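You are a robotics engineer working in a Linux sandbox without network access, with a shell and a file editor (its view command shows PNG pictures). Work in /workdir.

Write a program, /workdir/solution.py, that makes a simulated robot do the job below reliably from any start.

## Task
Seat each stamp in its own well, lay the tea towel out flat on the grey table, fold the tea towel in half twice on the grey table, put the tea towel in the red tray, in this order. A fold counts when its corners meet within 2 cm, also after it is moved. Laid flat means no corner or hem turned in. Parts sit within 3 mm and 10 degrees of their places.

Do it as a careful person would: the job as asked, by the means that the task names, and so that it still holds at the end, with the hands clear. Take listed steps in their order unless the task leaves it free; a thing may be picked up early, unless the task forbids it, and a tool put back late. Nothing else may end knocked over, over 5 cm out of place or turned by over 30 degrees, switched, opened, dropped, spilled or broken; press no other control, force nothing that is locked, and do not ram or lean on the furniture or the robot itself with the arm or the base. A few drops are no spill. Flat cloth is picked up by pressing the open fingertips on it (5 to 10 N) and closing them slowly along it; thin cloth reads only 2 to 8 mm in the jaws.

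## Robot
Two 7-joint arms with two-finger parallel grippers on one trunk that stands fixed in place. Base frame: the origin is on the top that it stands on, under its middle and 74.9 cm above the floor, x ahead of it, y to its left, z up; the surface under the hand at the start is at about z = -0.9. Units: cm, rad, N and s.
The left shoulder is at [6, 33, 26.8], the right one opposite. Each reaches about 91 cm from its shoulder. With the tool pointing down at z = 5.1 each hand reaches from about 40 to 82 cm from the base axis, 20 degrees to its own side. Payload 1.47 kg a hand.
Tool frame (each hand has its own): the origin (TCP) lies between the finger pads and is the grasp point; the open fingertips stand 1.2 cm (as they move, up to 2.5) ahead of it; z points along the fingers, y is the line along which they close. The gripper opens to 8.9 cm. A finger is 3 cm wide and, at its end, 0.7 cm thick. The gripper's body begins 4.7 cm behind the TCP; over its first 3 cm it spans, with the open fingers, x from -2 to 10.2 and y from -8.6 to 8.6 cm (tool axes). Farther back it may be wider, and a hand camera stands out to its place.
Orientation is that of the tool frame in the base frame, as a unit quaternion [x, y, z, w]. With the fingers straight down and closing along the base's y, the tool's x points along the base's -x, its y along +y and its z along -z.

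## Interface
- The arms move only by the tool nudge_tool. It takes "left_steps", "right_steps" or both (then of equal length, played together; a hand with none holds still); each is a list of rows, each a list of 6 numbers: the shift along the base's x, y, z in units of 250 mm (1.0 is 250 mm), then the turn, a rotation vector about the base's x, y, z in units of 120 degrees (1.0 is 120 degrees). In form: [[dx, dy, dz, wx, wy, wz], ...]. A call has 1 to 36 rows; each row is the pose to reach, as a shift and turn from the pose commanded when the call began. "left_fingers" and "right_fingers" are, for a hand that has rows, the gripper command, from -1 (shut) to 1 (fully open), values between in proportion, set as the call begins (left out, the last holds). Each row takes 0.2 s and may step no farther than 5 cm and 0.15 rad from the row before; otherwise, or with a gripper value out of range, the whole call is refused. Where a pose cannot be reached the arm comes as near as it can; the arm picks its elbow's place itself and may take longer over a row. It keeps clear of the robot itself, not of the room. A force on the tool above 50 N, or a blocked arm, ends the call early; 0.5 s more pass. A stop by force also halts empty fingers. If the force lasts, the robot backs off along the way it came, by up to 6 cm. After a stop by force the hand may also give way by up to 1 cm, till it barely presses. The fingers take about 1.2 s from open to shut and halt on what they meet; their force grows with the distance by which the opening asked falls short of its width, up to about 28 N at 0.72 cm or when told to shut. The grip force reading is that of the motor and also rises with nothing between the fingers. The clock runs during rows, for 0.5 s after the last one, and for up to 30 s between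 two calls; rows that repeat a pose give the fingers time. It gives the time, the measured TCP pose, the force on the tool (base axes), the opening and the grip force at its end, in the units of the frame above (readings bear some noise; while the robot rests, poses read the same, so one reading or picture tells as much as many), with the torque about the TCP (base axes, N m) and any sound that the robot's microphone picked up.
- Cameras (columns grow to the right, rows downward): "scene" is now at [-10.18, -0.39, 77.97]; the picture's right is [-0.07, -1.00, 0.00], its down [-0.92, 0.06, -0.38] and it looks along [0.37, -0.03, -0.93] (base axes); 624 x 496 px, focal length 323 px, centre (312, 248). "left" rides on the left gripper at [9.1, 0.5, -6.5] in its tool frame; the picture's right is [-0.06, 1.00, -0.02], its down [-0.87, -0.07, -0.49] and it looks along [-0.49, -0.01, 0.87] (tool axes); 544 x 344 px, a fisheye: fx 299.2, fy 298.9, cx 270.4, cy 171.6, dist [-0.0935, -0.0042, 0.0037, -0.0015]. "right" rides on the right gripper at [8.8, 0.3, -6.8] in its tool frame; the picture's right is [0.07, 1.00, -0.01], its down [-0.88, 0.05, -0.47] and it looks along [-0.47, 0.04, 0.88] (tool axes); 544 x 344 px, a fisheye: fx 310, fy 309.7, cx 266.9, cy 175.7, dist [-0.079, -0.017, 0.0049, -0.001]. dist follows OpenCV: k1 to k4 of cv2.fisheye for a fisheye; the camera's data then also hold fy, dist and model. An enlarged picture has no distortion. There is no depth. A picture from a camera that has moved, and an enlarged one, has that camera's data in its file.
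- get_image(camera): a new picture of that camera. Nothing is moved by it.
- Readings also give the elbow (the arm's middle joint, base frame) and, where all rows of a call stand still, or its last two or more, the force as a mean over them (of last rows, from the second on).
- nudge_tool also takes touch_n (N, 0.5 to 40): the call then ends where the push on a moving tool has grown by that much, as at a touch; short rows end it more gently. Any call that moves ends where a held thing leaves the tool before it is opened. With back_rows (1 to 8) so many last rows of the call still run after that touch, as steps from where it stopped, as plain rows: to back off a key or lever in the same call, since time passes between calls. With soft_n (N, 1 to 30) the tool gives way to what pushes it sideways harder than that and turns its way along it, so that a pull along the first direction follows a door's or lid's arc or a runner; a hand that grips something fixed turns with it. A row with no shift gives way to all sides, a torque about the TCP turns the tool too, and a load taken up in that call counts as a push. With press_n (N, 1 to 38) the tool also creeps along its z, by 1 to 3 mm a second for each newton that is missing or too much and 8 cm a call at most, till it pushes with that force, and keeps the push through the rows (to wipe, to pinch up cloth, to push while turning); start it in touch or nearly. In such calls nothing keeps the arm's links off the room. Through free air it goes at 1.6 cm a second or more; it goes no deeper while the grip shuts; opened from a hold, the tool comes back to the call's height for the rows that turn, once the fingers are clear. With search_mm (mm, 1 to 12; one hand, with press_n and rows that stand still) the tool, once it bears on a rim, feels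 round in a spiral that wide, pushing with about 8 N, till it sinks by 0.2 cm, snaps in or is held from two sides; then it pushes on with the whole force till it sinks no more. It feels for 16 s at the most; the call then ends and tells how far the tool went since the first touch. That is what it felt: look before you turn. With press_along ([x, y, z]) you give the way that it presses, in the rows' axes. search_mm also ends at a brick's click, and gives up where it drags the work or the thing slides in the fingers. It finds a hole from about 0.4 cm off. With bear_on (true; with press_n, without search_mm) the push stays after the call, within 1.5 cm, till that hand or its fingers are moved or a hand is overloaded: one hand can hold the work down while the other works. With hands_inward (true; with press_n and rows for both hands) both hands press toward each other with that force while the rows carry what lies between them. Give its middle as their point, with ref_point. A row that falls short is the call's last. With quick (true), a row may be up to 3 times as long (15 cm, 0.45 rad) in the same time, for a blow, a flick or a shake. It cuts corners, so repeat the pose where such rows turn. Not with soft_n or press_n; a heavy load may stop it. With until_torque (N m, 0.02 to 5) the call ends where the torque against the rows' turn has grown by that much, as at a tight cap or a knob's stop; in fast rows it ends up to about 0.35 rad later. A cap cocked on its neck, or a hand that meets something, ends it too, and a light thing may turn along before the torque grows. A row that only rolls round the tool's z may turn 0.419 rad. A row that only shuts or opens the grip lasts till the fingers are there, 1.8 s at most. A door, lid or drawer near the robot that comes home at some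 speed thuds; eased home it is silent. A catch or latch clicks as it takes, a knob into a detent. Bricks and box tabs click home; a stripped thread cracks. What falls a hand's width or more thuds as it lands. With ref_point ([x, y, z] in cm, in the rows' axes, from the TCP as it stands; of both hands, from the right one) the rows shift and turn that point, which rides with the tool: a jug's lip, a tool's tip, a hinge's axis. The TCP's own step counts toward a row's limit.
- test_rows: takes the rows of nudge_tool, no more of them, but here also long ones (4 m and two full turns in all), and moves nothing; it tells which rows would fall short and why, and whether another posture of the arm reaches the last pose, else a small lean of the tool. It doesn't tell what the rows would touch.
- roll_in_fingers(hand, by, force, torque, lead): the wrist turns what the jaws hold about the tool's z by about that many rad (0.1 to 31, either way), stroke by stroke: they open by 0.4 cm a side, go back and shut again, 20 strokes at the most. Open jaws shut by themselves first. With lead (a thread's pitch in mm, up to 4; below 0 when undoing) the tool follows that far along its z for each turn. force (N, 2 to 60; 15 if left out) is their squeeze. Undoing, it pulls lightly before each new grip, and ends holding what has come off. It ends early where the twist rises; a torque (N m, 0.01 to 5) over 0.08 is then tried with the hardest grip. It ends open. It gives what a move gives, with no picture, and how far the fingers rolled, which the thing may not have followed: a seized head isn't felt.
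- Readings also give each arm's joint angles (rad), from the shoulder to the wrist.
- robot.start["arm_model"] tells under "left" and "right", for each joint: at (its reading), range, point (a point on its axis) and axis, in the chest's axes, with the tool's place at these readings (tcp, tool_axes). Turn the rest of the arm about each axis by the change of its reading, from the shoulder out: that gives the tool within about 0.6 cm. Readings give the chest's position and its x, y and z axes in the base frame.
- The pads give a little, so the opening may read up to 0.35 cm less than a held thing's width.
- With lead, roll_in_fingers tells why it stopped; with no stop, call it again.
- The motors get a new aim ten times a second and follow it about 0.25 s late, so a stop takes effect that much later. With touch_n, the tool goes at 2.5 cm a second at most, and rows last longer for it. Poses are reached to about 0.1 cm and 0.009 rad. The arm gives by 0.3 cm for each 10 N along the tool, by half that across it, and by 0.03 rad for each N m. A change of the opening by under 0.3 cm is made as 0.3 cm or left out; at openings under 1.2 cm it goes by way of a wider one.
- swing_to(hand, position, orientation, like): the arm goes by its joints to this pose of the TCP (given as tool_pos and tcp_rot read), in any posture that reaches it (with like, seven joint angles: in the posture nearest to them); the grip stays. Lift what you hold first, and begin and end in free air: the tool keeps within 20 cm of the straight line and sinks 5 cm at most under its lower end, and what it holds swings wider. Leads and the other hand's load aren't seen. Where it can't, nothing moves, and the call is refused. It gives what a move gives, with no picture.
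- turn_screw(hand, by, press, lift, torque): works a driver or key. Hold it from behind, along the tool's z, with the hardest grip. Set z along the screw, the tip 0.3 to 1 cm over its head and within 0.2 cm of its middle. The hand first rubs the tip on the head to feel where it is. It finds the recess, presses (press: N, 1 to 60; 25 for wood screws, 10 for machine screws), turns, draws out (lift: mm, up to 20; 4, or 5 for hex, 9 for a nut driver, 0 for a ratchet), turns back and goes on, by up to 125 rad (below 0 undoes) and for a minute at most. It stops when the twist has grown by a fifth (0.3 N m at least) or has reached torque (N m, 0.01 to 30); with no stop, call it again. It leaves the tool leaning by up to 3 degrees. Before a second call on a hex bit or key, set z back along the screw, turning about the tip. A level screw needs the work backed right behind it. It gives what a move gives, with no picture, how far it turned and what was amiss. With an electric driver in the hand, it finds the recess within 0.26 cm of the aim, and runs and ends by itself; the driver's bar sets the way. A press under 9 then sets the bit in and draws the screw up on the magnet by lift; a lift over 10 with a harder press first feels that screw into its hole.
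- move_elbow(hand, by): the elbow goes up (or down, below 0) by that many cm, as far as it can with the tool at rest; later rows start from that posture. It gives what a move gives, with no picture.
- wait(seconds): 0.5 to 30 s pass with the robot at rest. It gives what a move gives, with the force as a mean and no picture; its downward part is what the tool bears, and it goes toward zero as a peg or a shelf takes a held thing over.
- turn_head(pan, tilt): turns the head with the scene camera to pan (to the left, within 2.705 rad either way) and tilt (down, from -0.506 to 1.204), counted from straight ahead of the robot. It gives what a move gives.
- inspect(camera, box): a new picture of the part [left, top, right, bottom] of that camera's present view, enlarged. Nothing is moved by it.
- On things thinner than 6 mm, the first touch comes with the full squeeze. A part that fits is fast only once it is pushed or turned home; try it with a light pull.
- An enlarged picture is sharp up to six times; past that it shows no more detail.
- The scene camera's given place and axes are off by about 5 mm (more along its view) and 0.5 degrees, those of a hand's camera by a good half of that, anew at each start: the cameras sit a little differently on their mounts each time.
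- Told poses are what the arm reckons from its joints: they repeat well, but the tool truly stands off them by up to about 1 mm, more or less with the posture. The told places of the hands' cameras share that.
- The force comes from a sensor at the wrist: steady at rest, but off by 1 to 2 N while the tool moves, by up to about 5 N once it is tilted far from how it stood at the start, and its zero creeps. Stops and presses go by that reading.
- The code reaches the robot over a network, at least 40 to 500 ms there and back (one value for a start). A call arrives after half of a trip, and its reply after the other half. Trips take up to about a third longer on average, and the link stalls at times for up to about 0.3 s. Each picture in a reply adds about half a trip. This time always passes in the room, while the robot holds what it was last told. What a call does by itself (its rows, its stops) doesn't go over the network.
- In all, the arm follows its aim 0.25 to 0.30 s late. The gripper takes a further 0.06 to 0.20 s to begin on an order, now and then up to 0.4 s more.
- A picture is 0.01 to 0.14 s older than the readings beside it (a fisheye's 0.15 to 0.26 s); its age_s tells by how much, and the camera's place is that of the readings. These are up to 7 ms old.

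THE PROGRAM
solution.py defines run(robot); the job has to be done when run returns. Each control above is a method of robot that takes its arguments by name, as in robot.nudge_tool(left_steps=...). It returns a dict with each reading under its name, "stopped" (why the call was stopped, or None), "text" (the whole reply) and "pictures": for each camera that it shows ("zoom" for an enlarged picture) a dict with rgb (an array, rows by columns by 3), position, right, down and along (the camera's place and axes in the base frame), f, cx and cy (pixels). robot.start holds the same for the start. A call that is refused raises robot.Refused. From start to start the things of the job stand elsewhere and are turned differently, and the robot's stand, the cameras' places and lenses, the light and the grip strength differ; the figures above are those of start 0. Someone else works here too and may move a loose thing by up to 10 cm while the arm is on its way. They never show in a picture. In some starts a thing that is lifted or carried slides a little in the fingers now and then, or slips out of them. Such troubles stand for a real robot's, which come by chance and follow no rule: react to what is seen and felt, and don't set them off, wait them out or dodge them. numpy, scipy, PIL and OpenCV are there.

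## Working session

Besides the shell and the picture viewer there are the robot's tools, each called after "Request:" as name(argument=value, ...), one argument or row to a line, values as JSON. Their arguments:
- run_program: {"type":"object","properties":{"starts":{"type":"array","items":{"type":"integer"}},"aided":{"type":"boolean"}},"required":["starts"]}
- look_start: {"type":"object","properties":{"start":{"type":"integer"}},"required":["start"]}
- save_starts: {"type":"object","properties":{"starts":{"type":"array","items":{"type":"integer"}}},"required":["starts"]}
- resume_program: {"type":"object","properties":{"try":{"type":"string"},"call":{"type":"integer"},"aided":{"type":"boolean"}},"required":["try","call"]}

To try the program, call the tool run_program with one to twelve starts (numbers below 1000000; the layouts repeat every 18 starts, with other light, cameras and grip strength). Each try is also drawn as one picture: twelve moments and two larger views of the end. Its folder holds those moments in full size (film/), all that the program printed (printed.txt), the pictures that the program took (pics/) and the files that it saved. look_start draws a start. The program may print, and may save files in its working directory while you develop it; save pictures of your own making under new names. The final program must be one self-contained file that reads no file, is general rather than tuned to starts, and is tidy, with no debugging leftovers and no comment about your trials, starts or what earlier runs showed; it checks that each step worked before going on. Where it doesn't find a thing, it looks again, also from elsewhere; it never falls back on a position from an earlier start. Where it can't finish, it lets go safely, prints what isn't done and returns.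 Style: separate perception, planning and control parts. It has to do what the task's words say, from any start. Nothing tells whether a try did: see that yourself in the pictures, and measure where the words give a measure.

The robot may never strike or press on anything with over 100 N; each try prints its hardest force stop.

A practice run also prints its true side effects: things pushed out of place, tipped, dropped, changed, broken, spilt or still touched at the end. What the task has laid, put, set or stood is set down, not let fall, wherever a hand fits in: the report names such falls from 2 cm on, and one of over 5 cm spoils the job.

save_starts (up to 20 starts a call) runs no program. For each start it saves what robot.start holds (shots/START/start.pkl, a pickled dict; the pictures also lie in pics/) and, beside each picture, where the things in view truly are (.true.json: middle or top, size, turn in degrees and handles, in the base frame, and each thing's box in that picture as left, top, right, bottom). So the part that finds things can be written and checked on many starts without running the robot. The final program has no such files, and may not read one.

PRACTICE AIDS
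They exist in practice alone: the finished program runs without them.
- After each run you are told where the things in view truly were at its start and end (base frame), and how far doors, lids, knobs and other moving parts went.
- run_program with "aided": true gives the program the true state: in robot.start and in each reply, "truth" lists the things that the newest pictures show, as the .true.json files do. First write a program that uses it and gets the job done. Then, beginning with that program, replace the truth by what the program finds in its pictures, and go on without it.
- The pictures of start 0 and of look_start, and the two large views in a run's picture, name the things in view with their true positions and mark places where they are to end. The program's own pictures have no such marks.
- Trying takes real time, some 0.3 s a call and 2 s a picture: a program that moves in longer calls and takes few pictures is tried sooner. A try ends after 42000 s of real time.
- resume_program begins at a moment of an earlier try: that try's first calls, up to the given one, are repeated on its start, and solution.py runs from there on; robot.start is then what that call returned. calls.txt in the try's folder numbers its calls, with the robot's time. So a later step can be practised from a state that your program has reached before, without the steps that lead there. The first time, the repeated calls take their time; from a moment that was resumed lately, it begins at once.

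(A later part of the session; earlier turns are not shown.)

```bash
cd /workdir && cat src/f_plan.py src/g_plan.py src/z_run.py
```

```text
# ======================================================================================
# Planning
# ======================================================================================

CAMERA = np.array([9.0, 0.0, -6.7])       # about where a hand's camera sits in its tool frame
GRASP_HEIGHT = TIP + 0.55                 # of the TCP over a stamp's face
SCOOP_LEAN = 0.35
LIP = 2.2                                 # how much of a scooped hem stands between the pads


def viewpoint(hand, target, distance, slant, yaw=0.0, lean=(0.0, 0.0)):
    """The pose from which the hand's camera sees the target, slant rad off the fingers' direction."""
    sight = CAMERA + distance * np.array([-np.sin(slant), 0.0, np.cos(slant)])
    position = target - tool_axes(yaw, lean) @ sight
    for _ in range(6):
        position = (position + target - tool_axes(yaw, lean + reach_lean(hand, position)) @ sight) / 2
    return Pose(position, yaw, lean)


def free_spot(plan, free, near, enough=6.0):
    """A point with free table all around it, close to near."""
    room = ndi.distance_transform_edt(np.pad(free, 1))[1:-1, 1:-1] * plan.cell
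    room = np.minimum(room, enough) - 0.1 * norm(plan.xy - near)
    return plan.xy[np.unravel_index(room.argmax(), room.shape)]


class Hold(namedtuple("Hold", "hand offset axes")):
    """The tool's position and axes as seen from the face of the stamp that it holds."""

    def pose(self, face, rise=0.0):
        """The tool's pose that has the stamp at face, or so much above it."""
        return exact_pose(self.hand, face.centre + face.axes @ (self.offset + rise * UP), face.axes @ self.axes)

    def face(self, position, axes, scale):
        """Where the stamp is while the tool stands so."""
        own = axes @ self.axes.T
        return Face(position - own @ self.offset, *yaw_and_lean(own * (1, -1, -1)), scale, 0.0)


def plan_hold(hand, shape, stamp, goal):
    """A hold that turns the wrist least and leaves the arm room at both ends, and which like yaw counts."""
    turn = wrap(goal.yaw - stamp.yaw, shape.period)
    yaw = turn - np.clip(turn, -1.9, 1.9)
    needs = []
    for face, own in ((goal, yaw), (stamp, yaw - turn)):
        wanted = reach_lean(hand, at(face.centre[:2] - 24 * face.lean, 9.0))
        needs.append(np.clip(wanted @ direction(own), -0.25, 0.25))
    lean = direction(yaw) * max(needs, key=abs)
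    hold = Hold(hand, GRASP_HEIGHT * UP, goal.axes.T @ tool_axes(yaw, goal.lean + lean))
    return hold, stamp._replace(yaw=goal.yaw - turn)


def low_detour(start, goal, knobs):
    """The turning point of a short way that takes a stamp past all knobs, or None."""
    ticks = np.arange(-12, 12.1, 1.0)
    turns = (start + goal) / 2 + np.stack(np.meshgrid(ticks, ticks), -1).reshape(-1, 2)
    turns = turns[turns[:, 0] >= min(start[0], goal[0])]
    shares = np.linspace(0, 1, 30)[:, None, None]
    ways = np.concatenate([start + (turns - start) * shares, goal + (turns - goal) * shares])
    room = np.min([np.full(len(turns), 4.4)] + [norm(ways - knob).min(0) for knob in knobs], 0)
    best = np.argmax(room - 0.02 * (norm(turns - start) + norm(turns - goal)))
    return turns[best] if room[best] > 3.6 else None


def knobs_around(shape, stamps):
    return [face.centre[:2] for other, face in stamps.items() if other is not shape]


def awkwardness(shape, stamps, wells, holder):
    """Ranks the stamps: first those that can be carried low, and near wells before the far ones hide them."""
    if shape not in wells:
        return 2, norm(stamps[shape].centre - holder.centre)
    hemmed_in = low_detour(stamps[shape].centre[:2], wells[shape].centre[:2], knobs_around(shape, stamps)) is None
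    ahead, aside = (wells[shape].centre - holder.centre) @ holder.axes[:, :2]
    return int(hemmed_in), ahead + 0.3 * abs(aside)


def loose_end(outline, toward):
    """The end of the towel that lies farthest in that direction."""
    tip = outline[(outline @ toward).argmax()]
    inward = unit(outline[norm(outline - tip) < 6].mean(0) - tip)
    return Corner(tip, turned(inward, 0.7), turned(inward, -0.7), 0.0)


def first_corner(outline, corners, tried):
    """A free corner away from the place that was tried last, or else the nearest end of the heap."""
    return max((corner for corner in corners if corner.true), default=loose_end(outline, (-1, 0)),
               key=lambda corner: min(corner.score, 0.88) + 0.003 * norm(corner.tip - tried))


def partner(corners, hand, held):
    """The free corner that shares its long hem with the one in the hand, or None."""
    fitting = [corner for corner in corners if corner.true and corner.hand != hand
               and 20 < norm(held[:2] - corner.tip) < TOWEL_LENGTH and unit(held[:2] - corner.tip) @ corner.long > 0.6]
    return max(fitting, key=lambda corner: corner.score, default=None)


def corner_grip(corner):
    """Where to pinch and with what yaw: at a true corner the fingers close along the long hem."""
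    if not corner.true:
        return corner.tip - 3.3 * corner.outward, heading(-corner.outward)
    inward = turned(corner.long, SIDE[corner.hand] * np.pi / 2)
    return corner.tip + 3.1 * corner.long + 1.7 * inward, heading(inward)


def hem_strokes(sheet):
    """For each hem that is not straight yet: the corners for the left and the right hand, and how far to pull."""
    hems = ((1, 0), (1, 2), (3, 2), (0, 3))
    return [(*hems[i], 0.5 + sheet.lacking[i] / 2) for i in np.argsort(sheet.lacking) if sheet.lacking[i] > 1.0]


def squaring_strokes(sheet):
    """The pull along the shorter diagonal, if the towel lies askew."""
    diagonal = (1, 3) if sheet.skew > 0 else (0, 2)
    return [(*diagonal, 0.4 + 0.32 * abs(sheet.skew))] if abs(sheet.skew) > 0.9 else []


def lies_flat(sheet):
    """Its edges are straight and in proportion, and the cloth fills all four corners."""
    scale = sheet.size[1] / TOWEL_LENGTH
    misfit = np.abs(sheet.sides - scale * np.tile((TOWEL_WIDTH, TOWEL_LENGTH), 2)).max()
    return 0.93 < scale < 1.1 and misfit < 1.8 and sheet.gaps.max() < 1.3 and sheet.dent < 1.5


class Stage(namedtuple("Stage", "size slack presses grips")):
    """How the towel lies at the table's edge when flat, folded once or folded twice.

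    size is its depth and breadth, slack by how much a poor fold may enlarge them. presses and grips
    tell where the hands slide it and where they take its far edge, in fractions of the half extents.
    """

    def facing(self, sheet):
        """The sheet with the edge that is to be taken as its far one, or None if it is out of shape."""
        def fits(one):
            excess = one.sides - np.tile(self.size, 2)
            return (excess > -2.5).all() and (excess < np.tile(self.slack, 2)).all() and one.gaps.max() < 2.6

        return max(filter(fits, map(sheet.rolled, range(4))), key=lambda one: np.cos(one.yaw - 0.6), default=None)


FLAT = Stage((TOWEL_WIDTH, TOWEL_LENGTH), (3, 3), {"left": (0.85, 0.76), "right": (0.85, -0.76)},
             {"left": 0.93, "right": -0.93})
HALVED = Stage((TOWEL_LENGTH, TOWEL_WIDTH / 2), (2.6, 1.5), {"left": (0.78, 0), "right": (-0.78, 0)}, {"left": 0.0})
QUARTERED = Stage((TOWEL_LENGTH / 2, TOWEL_WIDTH / 2), (1.9, 2.4), {"left": (0.3, 0)}, {"left": 0.0})


def hem_pose(hand, tips, ahead, lean=0.0, opening=0.0):
    """The fingers close along the heading ahead, on either side of tips; leant, the far one reaches lower."""
    axes = tool_axes(ahead - SIDE[hand] * np.pi / 2, -lean * direction(ahead))
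    return exact_pose(hand, tips - tip_ahead(opening) * axes[:, 2], axes)


def folding_arc(hand, start, goal, ahead):
    """The way of a held hem from the table's edge over the fold; lower than a half circle, so it never tugs."""
    poses = []
    for angle in np.linspace(0, np.pi, 13)[1:]:
        tips = start + (goal - start) * (1 - np.cos(angle)) / 2 + 0.36 * norm(goal - start) * np.sin(angle) * UP
        poses.append(hem_pose(hand, tips, ahead, SCOOP_LEAN * max(0.0, 1 - angle)))
    return poses


def lifting_way(hand, start, ahead):
    """The way that peels the folded towel off the table, until it hangs from the hand."""
    return [hem_pose(hand, start + at(-back * direction(ahead), up), ahead, SCOOP_LEAN)
            for back, up in ((1, 5), (4, 11), (9, 16), (14, 20), (15, 24))]


def loading_way(hand, tray, z):
    """The way that draws the hanging towel in over the tray's near wall, which combs its layers straight."""
    wall, end = tray.point(-1, 0.04), min(tray.size[0] - 4.0, 24.5)
    way = ((-5, 25), (-5, 21), (3, 19.5), (10, 15.5), (15, 10), (18.5, 5), (end - 1, 2.4), (end, 1.6))
    return [hem_pose(hand, at(wall + ahead * direction(tray.yaw), z + up), tray.yaw, np.interp(ahead, (-5, 10), (0.5, SCOOP_LEAN)))
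            for ahead, up in way]


# ======================================================================================
# The job as a whole
# ======================================================================================

STEPS = ("seat the stamps", "lay the towel out flat", "fold it once", "fold it again", "put it in the tray")


class Job:
    def __init__(self, robot):
        self.bench = Bench(robot)
        self.stamps, self.tray = Stamps(self.bench), Tray(self.bench)
        self.done = 0         # how many of the steps stand done

    def work(self):
        self.bench.get_to_know()
        self.stamps.run()
        spreading, folding = Spreading(self.bench, self.tray), Folding(self.bench, self.tray)
        for attempt in range(8):
            self.done = 1
            try:
                sheet = spreading.run(attempt)
                for step in (folding.first_fold, folding.second_fold, folding.put_in_tray):
                    self.done += 1
                    sheet = step(sheet)
                self.done += 1
                return
            except Setback as setback:
                print(f"Starting over with the towel: {setback}.")
            folding.let_go()
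            with suppress(Setback):
                folding.take_from_tray()
        self.done = 1
        raise Setback("the towel could not be folded and put away")

    def check_stamps(self):
        if self.done:
            self.stamps.run()


def run(robot):
    job = Job(robot)
    for part in (job.work, job.tray.put_back, job.check_stamps, job.bench.park):
        try:
            part()
        except Setback as setback:
            print(f"Gave up: {setback}.")
    print("Not done: " + ", ".join(STEPS[job.done:]) + "." if STEPS[job.done:] else "All steps are done.")
```

```bash
cd /workdir && cat src/h_job.py src/d_towel.py
```

```text
# ======================================================================================
# The job: getting to know the workplace
# ======================================================================================

TOUCH_GIVE = 0.1      # how far the arm gives at a light touch


class Bench:
    """The robot at its table, and what it has found out about both."""

    def __init__(self, robot):
        self.arms = Arms(robot)
        self.cameras = Cameras(self.arms)
        self.table = None     # its outline
        self.board = None     # the outline of the board under the stamp holder
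        self.z = 0.0          # the table's height

    def over(self, p, height):
        return at(p, self.z + height)

    def park(self, hands=HANDS, aside=30):
        self.arms.move({hand: Pose(self.over((46, aside * SIDE[hand]), 24), 0.6 * SIDE[hand]) for hand in hands})

    def overview(self, camera="scene"):
        return self.cameras.plan(camera, self.over((38, 0), 0), np.array([34, 70]), 0.25)

    def get_to_know(self):
        self.park()
        plan = self.overview()
        bare = bare_table(plan)
        if plan.area(bare) < 1000:
            raise Setback("the table is not in sight")
        self.table = find_table(plan)
        self.arms.wall = self.table.edge(-1)
        holder = find_holder(plan, (self.table.depth(plan.xy) > 9) & (plan.xy[..., 1] < 10))
        if holder:
            self.board = board_under(holder)
            bare &= self.board.depth(plan.xy) < 0
        spot = free_spot(plan, bare & (plan.xy[..., 0] > 18) & (norm(plan.xy - SHOULDER["right"]) > 22), (28, -14))
        for hand in HANDS:
            own = self.overview(hand)
            where = plan.grown(bare, -3) & own.seen & (own.light > 0.7 * np.median(own.light[bare & own.seen]))
            self.cameras.greys[hand] = tuple(np.median(chroma(own.rgb[where]), 1))
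        self._feel_table("right", spot)

    def _feel_table(self, hand, spot):
        arms = self.arms
        arms.move({hand: [Pose(self.over(spot, height), azimuth(hand, spot)) for height in (14, TIP + 1.5)]}, opening=0)
        if not arms.shift([hand], -4 * UP, step=0.2, touch_n=3):
            raise Setback("the table was not felt")
        self.z = (arms.position(hand) + TIP * arms.axes(hand)[:, 2])[2] + TOUCH_GIVE
        arms.go(hand, self.over(spot, 14), opening=FULL_OPENING)


# ======================================================================================
# The job: the stamps
# ======================================================================================

class Stamps:
    """Seats each stamp in its well, with the right hand."""

    HAND = "right"

    def __init__(self, bench):
        self.bench, self.arms, self.cameras = bench, bench.arms, bench.cameras
        self.holder = None    # its top face
        self.seated = {}      # the faces of the stamps that were seen to sit in their wells

    def run(self):
        if self.holder is None:
            self._measure_holder()
        tries = dict.fromkeys(SHAPES, 0)
        while True:
            stamps, spare = self._survey()
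            wells = self._inspect_holder(stamps)
            stamps.update(self.seated)
            waiting = [shape for shape in stamps if shape not in self.seated and tries[shape] < 6]
            if not waiting:
                break
            shape = min(waiting, key=lambda one: (tries[one], *awkwardness(one, stamps, wells, self.holder)))
            aside = wells.get(shape, stamps[shape])._replace(centre=at(spare, self.holder.centre[2]), lean=np.zeros(2))
            with suppress(Setback):
                hold = self._pick(shape, stamps[shape], wells.get(shape, aside))
                if shape not in wells or not self._seat(hold, wells[shape], knobs_around(shape, stamps), tries[shape]):
                    self._carry(hold, aside, knobs_around(shape, stamps))
            tries[shape] += 1
            self._let_go()
        if len(self.seated) < len(SHAPES):
            raise Setback("not seated: " + ", ".join(shape.name for shape in SHAPES if shape not in self.seated))

    def _view(self, target, distance, slant, reach, cell, yaw=0.0, lean=(0.0, 0.0), opening=FULL_OPENING):
        self.arms.move({self.HAND: viewpoint(self.HAND, target, distance, slant, yaw, lean)}, opening=opening)
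        return self.cameras.plan(self.HAND, target, reach, cell)

    def _wide_views(self):
        """Plans of the board and then of the table around it, with the cells that lie on the table."""
        targets = [(38, -35), (30, -35), (48, -15), (48, -52), (28, -12), (25, -52), (42, 8)]
        for target in ([self.bench.board.point(0.2, 0)] if self.bench.board else []) + targets:
            plan = self._view(self.bench.over(target, 2), 36, 0.36, np.array([19, 23]), 0.1)
            yield plan, self.bench.table.depth(plan.xy) > -1

    def _measure_holder(self):
        """See the wells from all sides; that tells where they are and how the camera sits."""
        for plan, on_table in self._wide_views():
            box = find_holder(plan, on_table)
            if not box:
                continue
            sightings = []
            for distance, yaw, lean in ((25, -1.7, (0, 0)), (22, 0, (0, 0.45)), (19, 0, (0, 0)), (32, 0, (-0.4, 0)),
                                        (22, 0, (0, -0.45)), (25, 1.7, (0, 0))):
                close = self._view(self.bench.over(box.centre, 2), distance, 0.35, 10.5, 0.04, yaw, lean)
                sightings.append((close.view, find_wells(close)))
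            if sum(len(wells) > 1 for _, wells in sightings) < 4:
                continue
            error, places, misfit = calibrate(sightings)
            if misfit < 2:
                self.cameras.errors[self.HAND] = error
                self.holder = holder_face(places, sightings, error)
                self.bench.board = board_under(box)
                return
        raise Setback("the stamp holder was not found")

    def _survey(self):
        """Where the holder and the stamps are now, and a spare place to put one down."""
        stamps, spare = {}, None
        for plan, on_table in self._wide_views():
            if spare is None:
                box = find_holder(plan, on_table)
                if box:
                    self.holder = self.holder._replace(centre=at(box.centre, self.holder.centre[2]), yaw=box.yaw)
                    self.bench.board = board_under(box)
                grey = on_table & plan.seen & (np.abs(plan.yellow + 0.04) < 0.08) & (np.abs(plan.red) < 0.08)
                spare = free_spot(plan, plan.closed(grey, 0.3), self.bench.board.point(0.3, 0), 4.5)
            stamps = {**find_stamps(plan, on_table, self.holder.scale), **stamps}
            if all(shape in stamps or shape in self.seated for shape in SHAPES):
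                break
        return stamps, spare

    def _inspect_holder(self, stamps):
        """Look at the holder until each well is seen empty or with its stamp seated. Gives the empty ones."""
        holder, wells, sightings = self.holder, {}, {shape: [] for shape in SHAPES}
        height = (BASE_HEIGHT - WELL_DEPTH) * holder.scale
        for yaw, lean in ((0, (0, 0)), (0, (0, 0.45)), (0, (0, -0.45)), (1.5, (0, 0))):
            plan = self._view(holder.centre, 22 + 2 * yaw, 0.3, 11, 0.04, yaw, lean)
            wells = {**find_wells(plan, holder), **wells}
            self.seated = {shape: face for shape, face in self.seated.items() if shape not in wells}
            for shape in stamps.keys() - wells.keys() - self.seated.keys():
                place = at(stamps[shape].centre, holder.centre[2] + height)
                sightings[shape] += filter(None, [sight_stamp(Plan(plan.view, place, 3.5, 0.03, plan.grey, False), shape)])
                face = locate_stamp(shape, sightings[shape], holder.scale)
                if face and sits_in_well(face, holder):
                    self.seated[shape] = face
            if len(wells) + len(self.seated) == len(SHAPES):
                break
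        return wells

    def _pick(self, shape, stamp, goal):
        """Look at the stamp from above and from the side, and take it by its knob."""
        arms, hand, scale = self.arms, self.HAND, self.holder.scale
        hold, stamp = plan_hold(hand, shape, stamp._replace(lean=np.zeros(2)), goal)
        above = sight_stamp(self._view(stamp.centre, 16, 0.2, 3.5, 0.02, hold.pose(stamp).yaw, opening=3.4), shape)
        if above is None:
            raise Setback("the stamp has gone")
        seen = fit_face(shape, [above], match_face(shape, above, scale, PLAY, 0.5), PLAY, height=0.5, lean=0.1)
        hold, seen = plan_hold(hand, shape, seen._replace(lean=np.zeros(2)), goal)
        arms.move({hand: hold.pose(seen, 3.6)})
        stamp = locate_stamp(shape, [above, sight_stamp(self.cameras.plan(hand, seen.centre, 3.2, 0.02), shape)], scale)
        if stamp is None:
            raise Setback("the stamp has moved")
        hold, stamp = plan_hold(hand, shape, stamp, goal)
        arms.move({hand: hold.pose(stamp, 2.9)}, step=2, opening=2.9)
        if arms.move({hand: hold.pose(stamp)}, step=0.5, touch_n=5):
            if (self._held_face(hold).centre - stamp.centre) @ stamp.up > 0.8:
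                raise Setback("the fingers met something")
        arms.stay([hand], 0)
        self._check_hold()
        return hold

    def _check_hold(self):
        if not 0.9 < self.arms.opening(self.HAND) < 2.2:
            raise Setback("the stamp is not in the fingers")

    def _held_face(self, hold):
        return hold.face(self.arms.position(self.HAND), self.arms.axes(self.HAND), self.holder.scale)

    def _carry(self, hold, goal, knobs):
        """Take the stamp to just over the goal, as low as the other stamps allow."""
        start, rise = self._held_face(hold), BASE_HEIGHT * goal.scale + 1.3
        turn = low_detour(start.centre[:2], goal.centre[:2], knobs)
        z = max(goal.centre[2] + rise + (KNOB_HEIGHT * goal.scale if turn is None else 0), start.centre[2] + 1.2)
        way = [start._replace(centre=at(start.centre, z), lean=goal.lean), goal._replace(centre=at(goal.centre, z))]
        if turn is not None:
            way.insert(1, goal._replace(centre=at(turn, z)))
        self.arms.move({self.HAND: [hold.pose(start, 1.0)] + [hold.pose(face) for face in way] + [hold.pose(goal, rise)]},
                       step=1.8)
        self._check_hold()

    def _seat(self, hold, well, knobs, earlier_tries):
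        """Lower the stamp into its well, feeling for it if it lands on the rim. Tells whether it went in."""
        def depth():
            return BASE_HEIGHT * well.scale - (self._held_face(hold).centre - well.centre) @ well.up

        self._carry(hold, well, knobs)
        self.arms.move({self.HAND: hold.pose(well, -0.3)}, step=0.25, touch_n=3)
        touched = depth()
        if touched < 0.52 + 0.1 * earlier_tries:
            self.arms.stay([self.HAND], rows=2, press_n=6, search_mm=4, press_along=[0, 0, -1])
        return depth() > min(0.52, touched + 0.35)

    def _let_go(self):
        """Set down what is still held, open and rise."""
        arms, hand = self.arms, self.HAND
        if hand in arms.gripping and arms.opening(hand) > 0.5 and arms.force(hand)[2] < 1.5:
            with suppress(Setback):
                arms.shift([hand], -7 * UP, step=0.3, touch_n=3)
        arms.stay([hand], 2.8)
        arms.shift([hand], 4 * UP, step=2)


# ======================================================================================
# Perception: the towel
# ======================================================================================

TOWEL_LENGTH, TOWEL_WIDTH = 43.0, 31.0


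def towel_mask(plan, allowed):
    """The cream cloth with its coloured print, told from the grey by tint and brightness."""
    allowed = allowed & plan.seen
    cream = plan.opened(allowed & (plan.yellow > 0.04) & (plan.yellow < 0.25) & (np.abs(plan.red) < 0.1), 0.4)
    if not cream.any():
        return cream
    tint = np.hypot(np.where(plan.yellow > 0, plan.yellow, 0.4 * plan.yellow), 0.6 * plan.red)
    bright = np.log(plan.rgb.mean(-1) + 4)
    bare = plan.closed(allowed & (tint < 0.025) & (plan.light < 248), plan.cell) & ~plan.grown(cream, 2.5)

    def spread(image):
        small = cv2.resize(image.astype(np.float32), None, fx=plan.cell, fy=plan.cell, interpolation=cv2.INTER_AREA)
        return cv2.GaussianBlur(small, (0, 0), 5)

    usual = bright[bare].mean() if bare.any() else bright.max()
    ground = cv2.resize((spread(bright * bare) + 1e-4 * usual) / (spread(bare) + 1e-4), bright.shape[::-1])
    score = tint / 0.045 + np.clip((bright - ground - 0.04) / 0.12, -0.3, 0.75) + 0.5 * (plan.light > 250)
    mask = plan.closed(plan.opened(allowed & (score > 1), plan.cell), 0.25)
    return ndi.binary_fill_holes(largest(mask, cream))


class Corner(namedtuple("Corner", "tip short long score")):
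    """A point of the towel's outline, the ways along its two hems, and how true a corner it is."""

    @property
    def true(self):
        return self.score > 0.75

    @property
    def outward(self):
        return -unit(self.short + self.long)

    @property
    def hand(self):
        """The hand on whose side it lies once its long hem is the one nearest to the robot."""
        return "left" if cross(self.short, self.long) < 0 else "right"


def stripe_score(plan, tip, short, long):
    """Likeness (up to 1) to the two red stripes that run beside a short hem."""
    depth, along = np.arange(0.4, 4.4, 0.1), np.arange(0.4, 2.5, 0.3)[:, None]
    red = np.clip(plan.sample(plan.red, tip + short * along[..., None] + long * depth[:, None]), 0, 0.6)
    red, best = red - red.mean(), 0.0
    for shift in np.arange(-0.4, 0.41, 0.1):
        for scale in (0.85, 0.93, 1.0):
            for slope in (-0.2, -0.1, 0.0, 0.1, 0.2):
                x = (depth - shift - slope * (along - 0.8)) / scale
                model = np.exp(-((x - 1.95) / 0.27) ** 2) + np.exp(-((x - 3.12) / 0.27) ** 2)
                best = max(best, (model * red).mean() / model.std() / (red.std() + 0.01))
    return best


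def find_corners(plan, outline):
    ahead, behind = np.roll(outline, -30, 0) - outline, np.roll(outline, 30, 0) - outline
    angle = np.arctan2(cross(ahead, behind), (ahead * behind).sum(1)) % (2 * np.pi)
    angle = ndi.uniform_filter1d(angle, 11, mode="wrap")
    corners = []
    for i in np.flatnonzero((angle == ndi.minimum_filter1d(angle, 41, mode="wrap")) & (angle < 2.35)):
        tip, hems = outline[i], []
        for way in (1, -1):
            points = outline[(i + way * np.arange(11, 42)) % len(outline)]
            middle = points.mean(0)
            along = np.linalg.svd(points - middle)[2][0]
            hems.append((middle, along * np.sign(along @ (middle - tip))))
        sharp = meeting(*hems, tip)
        tip = sharp if norm(sharp - tip) < 2 else tip
        either = [Corner(tip, a, b, stripe_score(plan, tip, a, b)) for (_, a), (_, b) in (hems, hems[::-1])]
        corners.append(max(either, key=lambda c: c.score))
    return corners


def seen_again(corner, plan, outline):
    """The corner as a closer picture shows it, or None if the towel is no longer there."""
    near = [seen for seen in find_corners(plan, outline)
            if norm(seen.tip - corner.tip) < 3.5 and seen.outward @ corner.outward > 0.6]
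    if near:
        seen = max(near, key=lambda seen: seen.score - 0.1 * norm(seen.tip - corner.tip))
        hems = (seen.short, seen.long) if seen.hand == corner.hand else (seen.long, seen.short)
        return Corner(seen.tip, *hems, corner.score)
    nearest = outline[norm(outline - corner.tip).argmin()]
    return corner._replace(tip=nearest) if norm(nearest - corner.tip) < 2.5 else None


class Sheet(namedtuple("Sheet", "corners gaps dent")):
    """The towel lying flat or folded.

    corners are where its straightened edges meet: far left, near left, near right, far right.
    gaps tell how far the cloth stays short of each, dent how far an edge strays from its line.
    """

    def point(self, ahead, left):
        """The point at those fractions (-1 to 1) of the way from the middle to the edges."""
        weights = [(1 + ahead * a) * (1 + left * b) / 4 for a, b in ((1, 1), (-1, 1), (-1, -1), (1, -1))]
        return weights @ self.corners

    @property
    def sides(self):
        """The lengths of the left, near, right and far edge."""
        return norm(self.corners - np.roll(self.corners, -1, 0))

    @property
    def yaw(self):
        """The heading at right angles to the far edge."""
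        return heading(self.corners[0] - self.corners[3]) - np.pi / 2

    def rolled(self, quarters):
        """The same sheet, with another edge counted as the far one."""
        return Sheet(np.roll(self.corners, quarters, 0), np.roll(self.gaps, quarters), self.dent)

    def inside(self, corner, by=2.2):
        """The point so far inside both edges at that corner."""
        here = self.corners[corner]
        return here + (by + 0.5 * self.gaps[corner]) * unit(self.corners[[corner - 1, corner - 3]] - here).sum(0)

    @property
    def lacking(self):
        """By how much each edge is shorter than that of the flat towel."""
        return np.tile((TOWEL_WIDTH, TOWEL_LENGTH), 2) - self.sides

    @property
    def size(self):
        return self.sides.reshape(2, 2).mean(0)

    @property
    def skew(self):
        """By how much the diagonal from the far left corner is the longer one."""
        return norm(self.corners[0] - self.corners[2]) - norm(self.corners[1] - self.corners[3])


def fit_sheet(outline):
    corners = Box.around(outline).corners()
    for _ in range(2):
        marks = [norm(outline - corner).argmin() for corner in corners]
        lines, dent = [], 0.0
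        for first, last in zip(marks, np.roll(marks, -1)):
            points = outline[(first + np.int32(np.linspace(0.1, 0.9, 100) * ((last - first) % len(outline)))) % len(outline)]
            along, middle = cv2.fitLine(points.astype(np.float32), cv2.DIST_HUBER, 0.3, 0.01, 0.001).reshape(2, 2)
            lines.append((middle, along))
            dent = max(dent, np.abs(cross(points - middle, along)).max())
        corners = np.array([meeting(lines[i - 1], lines[i], corners[i]) for i in range(4)])
    return Sheet(corners, norm(outline - corners[:, None]).min(1), dent)


def hem_lies_at(outline, point, hand, ahead):
    """Whether the towel's far edge runs through the point, judged on the side of that hand's camera."""
    places = turned(outline - point, -ahead)
    beside = places[np.abs(places[:, 1] + 4 * SIDE[hand]) < 1.5, 0]
    return len(beside) > 0 and abs(beside.max()) < 1.1


def meeting(one, other, otherwise):
    """Where two lines, each a point and a direction, cross if they do so clearly."""
    (p, u), (q, v) = one, other
    return p + u * cross(q - p, v) / cross(u, v) if abs(cross(u, v)) > 0.3 else otherwise
```

```bash
cd /workdir && cat dev/full.py dev/dbg.py dev/b.sh dev/sl.sh dev/rel.py; cat dev/e16.py | head -80
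```

```text
# ---- logs for whole runs
def _sb(self, *a):
    Exception.__init__(self, *a); log("SETBACK", *a, [f.name for f in traceback.extract_stack()[-5:-1] if f.name != "g"])
Setback.__init__ = _sb
def wrap_log(cls, name, after=None, before=None):
    f = getattr(cls, name)
    def g(self, *a, **k):
        _S["tag"] = name
        if before: before(self, *a)
        r = f(self, *a, **k)
        if after: after(self, r, *a)
        return r
    setattr(cls, name, g)
def aided(): return bool(_S["truth"])
def spread(s, tag):
    if not aided(): return log(tag)
    s.arms.call("get_image", camera="scene"); t = thing("tea towel"); C = np.array(t["own_corners"])
    log(tag, "d03 d12 d01 d32", [float(norm(C[i] - C[j]).round(1)) for i, j in ((0, 3), (1, 2), (0, 1), (3, 2))], "all", norm(C - C[:, None]).max().round(1), t["lies_open"], "C", C.tolist(), "yaw", round(s.bench.table.yaw, 3), "z", round(s.bench.z, 2))
def jaws(s, hands, tag, reach=8):
    _S["tag"] = tag
    if aided():
        for h in hands: s.cameras.look(h, s.arms.position(h) + 2.0 * s.arms.axes(h)[:, 2], reach)
def hands_log(s, hands): return [(h[0], (s.arms.position(h) + TIP * s.arms.axes(h)[:, 2]).round(2).tolist(), s.arms.opening(h), s.arms.squeeze(h)) for h in hands]
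wrap_log(Bench, "get_to_know", lambda s, r: log("TABLE", round(s.z, 2), s.table))
wrap_log(Stamps, "_pick", lambda s, r, shape, *a: log("PICK", shape.name, s._held_face(r).centre, s.arms.opening("right")))
wrap_log(Stamps, "_seat", lambda s, r, hold, well, *a: log("SEAT", r, s._held_face(hold).centre - well.centre))
wrap_log(Stamps, "run", lambda s, r: log("STAMPS DONE"))
wrap_log(Towel, "look", lambda s, r, *a: log("LOOK", round(cv2.contourArea(r[0].astype(np.float32))), [(c.tip.round(1).tolist(), round(float(c.score), 2), c.hand[0]) for c in r[1] if c.score > 0.5]))
wrap_log(Towel, "measure", lambda s, r: log("SHEET", r.corners.astype(float).round(1).tolist(), "sides", r.sides, "skew", round(r.skew, 2), "gaps", r.gaps, "dent", round(r.dent, 2)))
wrap_log(Towel, "pinch", lambda s, r, hands: log("PINCH", r, hands_log(s, hands)))
wrap_log(Spreading, "_stretch", lambda s, r, *a: log("SPAN", round(r, 1)))
wrap_log(Spreading, "_brush", lambda s, r, sheet, c: log("BRUSH", c))
wrap_log(Spreading, "run", lambda s, r, *a: spread(s, "FLAT"))
wrap_log(Tray, "find", lambda s, r: log("TRAY", r.centre, r.size, round(np.degrees(r.yaw), 1), s.load and (s.load.centre - r.centre, s.load.size)))
wrap_log(Tray, "put_back", lambda s, r: spread(s, "HOME"))
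wrap_log(Folding, "_scoop", lambda s, r, h: (log("SCOOP", hands_log(s, h)), spread(s, "scooped")))
wrap_log(Folding, "_hover", lambda s, r, h: r or log("HOVER failed"))
wrap_log(Folding, "_lay_lip", lambda s, r, *a: spread(s, "laid"), lambda s, h, *a: (log("FEET", hands_log(s, h)), spread(s, "placed"), jaws(s, h, "placed")))
wrap_log(Folding, "first_fold", lambda s, r, *a: spread(s, "FOLD1"))
wrap_log(Folding, "second_fold", lambda s, r, *a: spread(s, "FOLD2"))
wrap_log(Folding, "_load", None, lambda s: spread(s, "LOADED"))
_run0 = run
def run(robot):
    try: _run0(robot); log("END")
    except Exception as e: log("END", repr(e), traceback.format_exc()[-700:])

# ---- dev wrappers
import builtins, pickle, traceback, time as _time
_log = open("log.txt", "a")
np.set_printoptions(precision=2, suppress=True, linewidth=200)
_S = dict(n=0, truth={}, t=0, views=[], tag="")
def log(*a): builtins.print(f"[{_S['n']} t={_S['t']:.0f}]", *a, file=_log, flush=True)
def _keep(r):
    for t in r.get("truth") or []: _S["truth"][(t["name"], "top" in t)] = t
def thing(name, top=None):
    T = _S["truth"]
    return T.get((name, bool(top))) or T.get((name, not top))
_call0 = Arms.call
def _call(self, name, **k):
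    if _S["n"] == 0: _keep(self.robot.start)
    before = {a: b for a, b in self.readings.items() if a.startswith(("left", "right"))}
    r = _call0(self, name, **k)
    if "left_tool_pos" in r:
        with open("moves.pkl", "ab") as f: pickle.dump(dict(n=_S["n"] + 1, name=name, args=k, before=before, after={a: b for a, b in r.items() if a.startswith(("left", "right", "t", "stopped")) and a != "truth"}), f)
    _S["n"] += 1; _keep(r); _S["t"] = r.get("t", _S["t"])
    if r.get("stopped") and "touch_n" not in k: log("  STOP", r["stopped"])
    if name == "inspect":
        p = dict(r["pictures"]["zoom"]); p["rgb"] = cv2.imencode(".png", np.asarray(p["rgb"]))[1]
        st = [f.name for f in traceback.extract_stack()[-7:-2]]
        p.update(n=_S["n"], cam=k["camera"], truth={a[0]: b for a, b in _S["truth"].items()}, stack=st, tag=_S["tag"],
                 readings={a: b for a, b in self.readings.items() if a.startswith(("left", "right"))})
        with open("views.pkl", "ab") as f: pickle.dump(p, f)
    return r
Arms.call = _call
_move0 = Arms.move
def _move(self, routes, *a, **k):
    s = _move0(self, routes, *a, **k)
    if not s and "press_n" not in k:
        for h, r in routes.items():
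            g = r if isinstance(r, Pose) else r[-1]
            if norm(self.position(h) - g.position) > 0.6 or (g.yaw is not None and abs(wrap(self.yaw(h) - g.yaw)) > 0.1):
                log("  SHORT", h, np.array(g.position), g.yaw, "at", self.position(h), round(self.yaw(h), 2), traceback.extract_stack()[-2].name, traceback.extract_stack()[-3].name)
    return s
Arms.move = _move
def towel_log(tag):
    t = thing("tea towel")
    if t: log(tag, "TRUE", t["own_corners"], t["lies_open"], t["top_z"])
_init0 = Arms.__init__
def _init(self, robot):
    if "arm_model" not in robot.start:
        r = dict(robot.wait(seconds=0.5)); r["arm_model"] = {'left': {'at': [0.65747, 0.05568, 0.19268, 1.67936, -0.0096, 1.40621, -2.29179], 'range': [[-3.05433, 3.05433], [-2.02458, 2.05949], [-3.05433, 3.05433], [-0.05236, 3.15905], [-3.05433, 3.05433], [-1.65806, 3.10669], [-3.05433, 3.05433]], 'point': [[6.0, 33.0, 0.0], [6.0, 33.0, 0.0], [7.29, 32.0, 29.26], [10.75, 28.06, 28.97], [33.91, 1.74, 31.05], [33.91, 1.74, 31.05], [38.91, -3.99, 21.36]], 'axis': [[0.0, 0.0, -1.0], [0.6111, 0.7916, 0.0], [-0.0441, 0.0341, -0.9984], [0.7511, 0.6601, -0.0107], [-0.65, 0.7423, 0.1626], [0.7522, 0.6589, -0.0012], [0.0001, 0.0017, 1.0]], 'slides': [False, False, False, False, False, False, False], 'tcp': [38.91, -4.01, 6.38], 'tool_axes': [[-1.0, 0.0016, 0.0001], [0.0016, 1.0, -0.0017], [-0.0001, -0.0017, -1.0]]}, 'right': {'at': [-1.01508, -0.46391, 0.53756, 2.215, 0.23824, 1.33954, 2.56092], 'range': [[-3.05433, 3.05433], [-2.02458, 2.05949], [-3.05433, 3.05433], [-0.05236, 3.15905], [-3.05433, 3.05433], [-1.65806, 3.10669], [-3.05433, 3.05433]], 'point': [[6.0, -33.0, 0.0], [6.0, -33.0, 0.0], [-0.92, -21.86, 26.21], [3.49, -23.87, 28.22], [33.81, -41.58, 27.69], [33.81, -41.58, 27.69], [40.16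, -45.75, 17.99]], 'axis': [[0.0, 0.0, 1.0], [0.8495, 0.5276, 0.0], [-0.2361, 0.3802, 0.8943], [0.4881, 0.8422, -0.2291], [0.8137, -0.5341, -0.2296], [0.5488, 0.8359, 0.0005], [-0.0001, 0.0007, -1.0]], 'slides': [False, False, False, False, False, False, False], 'tcp': [40.16, -45.74, 3.01], 'tool_axes': [[-1.0, 0.0002, 0.0001], [0.0002, 1.0, 0.0007], [-0.0001, 0.0007, -1.0]]}}
        robot.start.update(r)
    _init0(self, robot)
Arms.__init__ = _init

NAMES=dict(star='yellow star stamp',triangle='green triangle stamp',round='red round stamp',square='blue square stamp',hexagon='teal hexagon stamp',heart='pink heart stamp')
def _sb(self, *a):
    Exception.__init__(self, *a); log("SETBACK", *a, [f.name for f in traceback.extract_stack()[-4:-1]])
Setback.__init__ = _sb
cd /workdir; cat src/*.py dev/dbg.py "$@" > solution.py && python3 dev/names.py solution.py; date
# sl.sh RUN starts...: short logs
r=$1; shift
for s in "$@"; do echo "== $s"; grep -h "${PAT:-SPAN\|SETBACK\|SHEET\|END\|FLAT\|FOLD\|LOADED\|HOME\|DONE\|HOVER\|BRUSH}" runs/$(printf %03d $r)_start$s/log.txt | sed 's/SHEET \[\[.*\]\] sides/S/; s/ C \[\[.*//; s/ d03 d12 d01 d32//; s/ t=[0-9]*//; s/; the commanded pose is now the measured one//; s/\(\.[0-9]\)[0-9]*/\1/g; s/  */ /g' | cut -c1-150; done
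"""rel.py RUN starts stage(1|2|3): true corners relative to the fingertips, table frame"""
import sys,re,numpy as np
def turned(v,a): c,s=np.cos(a),np.sin(a); return np.array([v[0]*c-v[1]*s,v[0]*s+v[1]*c,v[2]])
f=lambda v:'(%4.1f %4.1f %4.1f)'%tuple(v)
for s in sys.argv[2].split(','):
    st=0;out=''
    for l in open(f'runs/{int(sys.argv[1]):03d}_start{s}/log.txt'):
        tag=l.split('] ')[1].split()[0] if '] ' in l else ''
        if tag=='FLAT': st=0
        if tag in('SCOOP','FEET'):
            H=eval(l.split(tag)[1]); st+=tag=='SCOOP'
        if tag in('scooped','placed','laid','LOADED') and st==int(sys.argv[3]) and ' C ' in l:
            C=np.array(eval(l.split(' C ')[1].split(' yaw')[0])); yaw=float(l.split(' yaw ')[1].split()[0])
            r=lambda i,h:f(turned(C[i]-H[h][1],-yaw)); d=lambda i,j:f(turned(C[i]-C[j],-yaw))
            if tag=='scooped': out+=f'\ns{s} '+' '.join(str(h[2]) for h in H)
            if st==1: out+=f' {tag[0]} '+(r(3,0)+r(2,1) if tag!='laid' else d(3,0)+d(2,1))
            elif st==2: out+=f' {tag[0]} '+(r(0,0)+r(3,0) if tag!='laid' else d(0,1)+d(3,1)+d(2,1))
            else: out+=f' {tag[0]} '+d(0,1)+d(3,1)+d(2,1)
    print(out.strip())
def jaws(b, hands, tag, reach=5):
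    _S["tag"] = tag
    for h in hands: b.cameras.look(h, b.arms.position(h) + 2.0 * b.arms.axes(h)[:, 2], reach)
def tr(b, tag, hands=HANDS):
    a = b.arms; C = TC(b); E = b.table.edge(1)
    log("  TR", tag, [(h[0], round(float(E.distance(a.position(h) + TIP * a.axes(h)[:, 2])), 2), round(float((a.position(h) + TIP * a.axes(h)[:, 2])[2] - b.z), 2), a.opening(h), a.squeeze(h), a.force(h).round(0).tolist()) for h in hands], C.tolist())
def cached(robot, k):
    b = Bench(robot); b.table, b.board, b.z, e, b.cameras.greys = STATE[k]; b.cameras.errors["right"] = np.array(e); b.arms.wall = b.table.edge(-1)
    return b, Towel(b)
def setup(robot, cal=True):
    b = Bench(robot); b.get_to_know()
    Stamps(b)._measure_holder(); t = Towel(b); log("table", b.table); sheet = t.measure(); log("STATE", repr((b.table, b.board, b.z, b.cameras.errors["right"].round(5).tolist(), b.cameras.greys, b.table.centre.round(3).tolist())))
    return b, t, sheet
def run(robot):
    try: run2(robot)
    except Exception as e: log("END", repr(e), traceback.format_exc()[-600:] if not isinstance(e, Setback) else "")
STATE = {10: (Box(centre=np.array([22.88,  0.03]), size=np.array([ 79.  , 130.45]), yaw=np.float64(0.07400000000000034)), Box(centre=np.array([ 46.06, -36.43]), size=np.array([33. , 21.4]), yaw=np.float64(-0.07130733660936214)), np.float64(-0.8), [0.01879, -0.14471, -0.44796, -0.00373, 0.00512, 0.00055], {'scene': (np.float32(-0.027658463), np.float32(-0.058017254)), 'left': (np.float32(0.039991856), np.float32(-0.007149458)), 'right': (np.float32(-0.009080887), np.float32(-0.039562702))}, [22.877, 0.028])[:5]}

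def _after(name, pics=False):
    def f(s, r, *a):
        hands = list(a[0]) if name not in ("_slide",) else list(a[3])
        tr(s.bench, name, hands)
        if pics: jaws(s.bench, hands, name, 7)
    return f
for _n in ("_slide", "scoop", "lay_lip"): wrap_log(Folding, _n, _after(_n, _n != "_slide"))
_ll = Folding.lay_lip
def _ll2(s, feet, *a):
    tr(s.bench, "placed", list(feet)); jaws(s.bench, list(feet), "placed", 7); return _ll(s, feet, *a)
Folding.lay_lip = _ll2
def spread(tag):
    C = np.array(thing("tea towel")["own_corners"]); log(tag, "d03 d12 d01 d32", [float(norm(C[i] - C[j]).round(1)) for i, j in ((0, 3), (1, 2), (0, 1), (3, 2))], "all", norm(C - C[:, None]).max().round(1))
_n0 = Arms._nudge
def _n1(self, steps, opening, options):
    r = _n0(self, steps, opening, options)
    if _S.get("trace") and not options:
        self.call("get_image", camera="scene")
        log("  T", opening, [(self.position(h).round(1).tolist(), self.opening(h)) for h in steps], thing("tea towel")["own_corners"])
    return r
Arms._nudge = _n1
```

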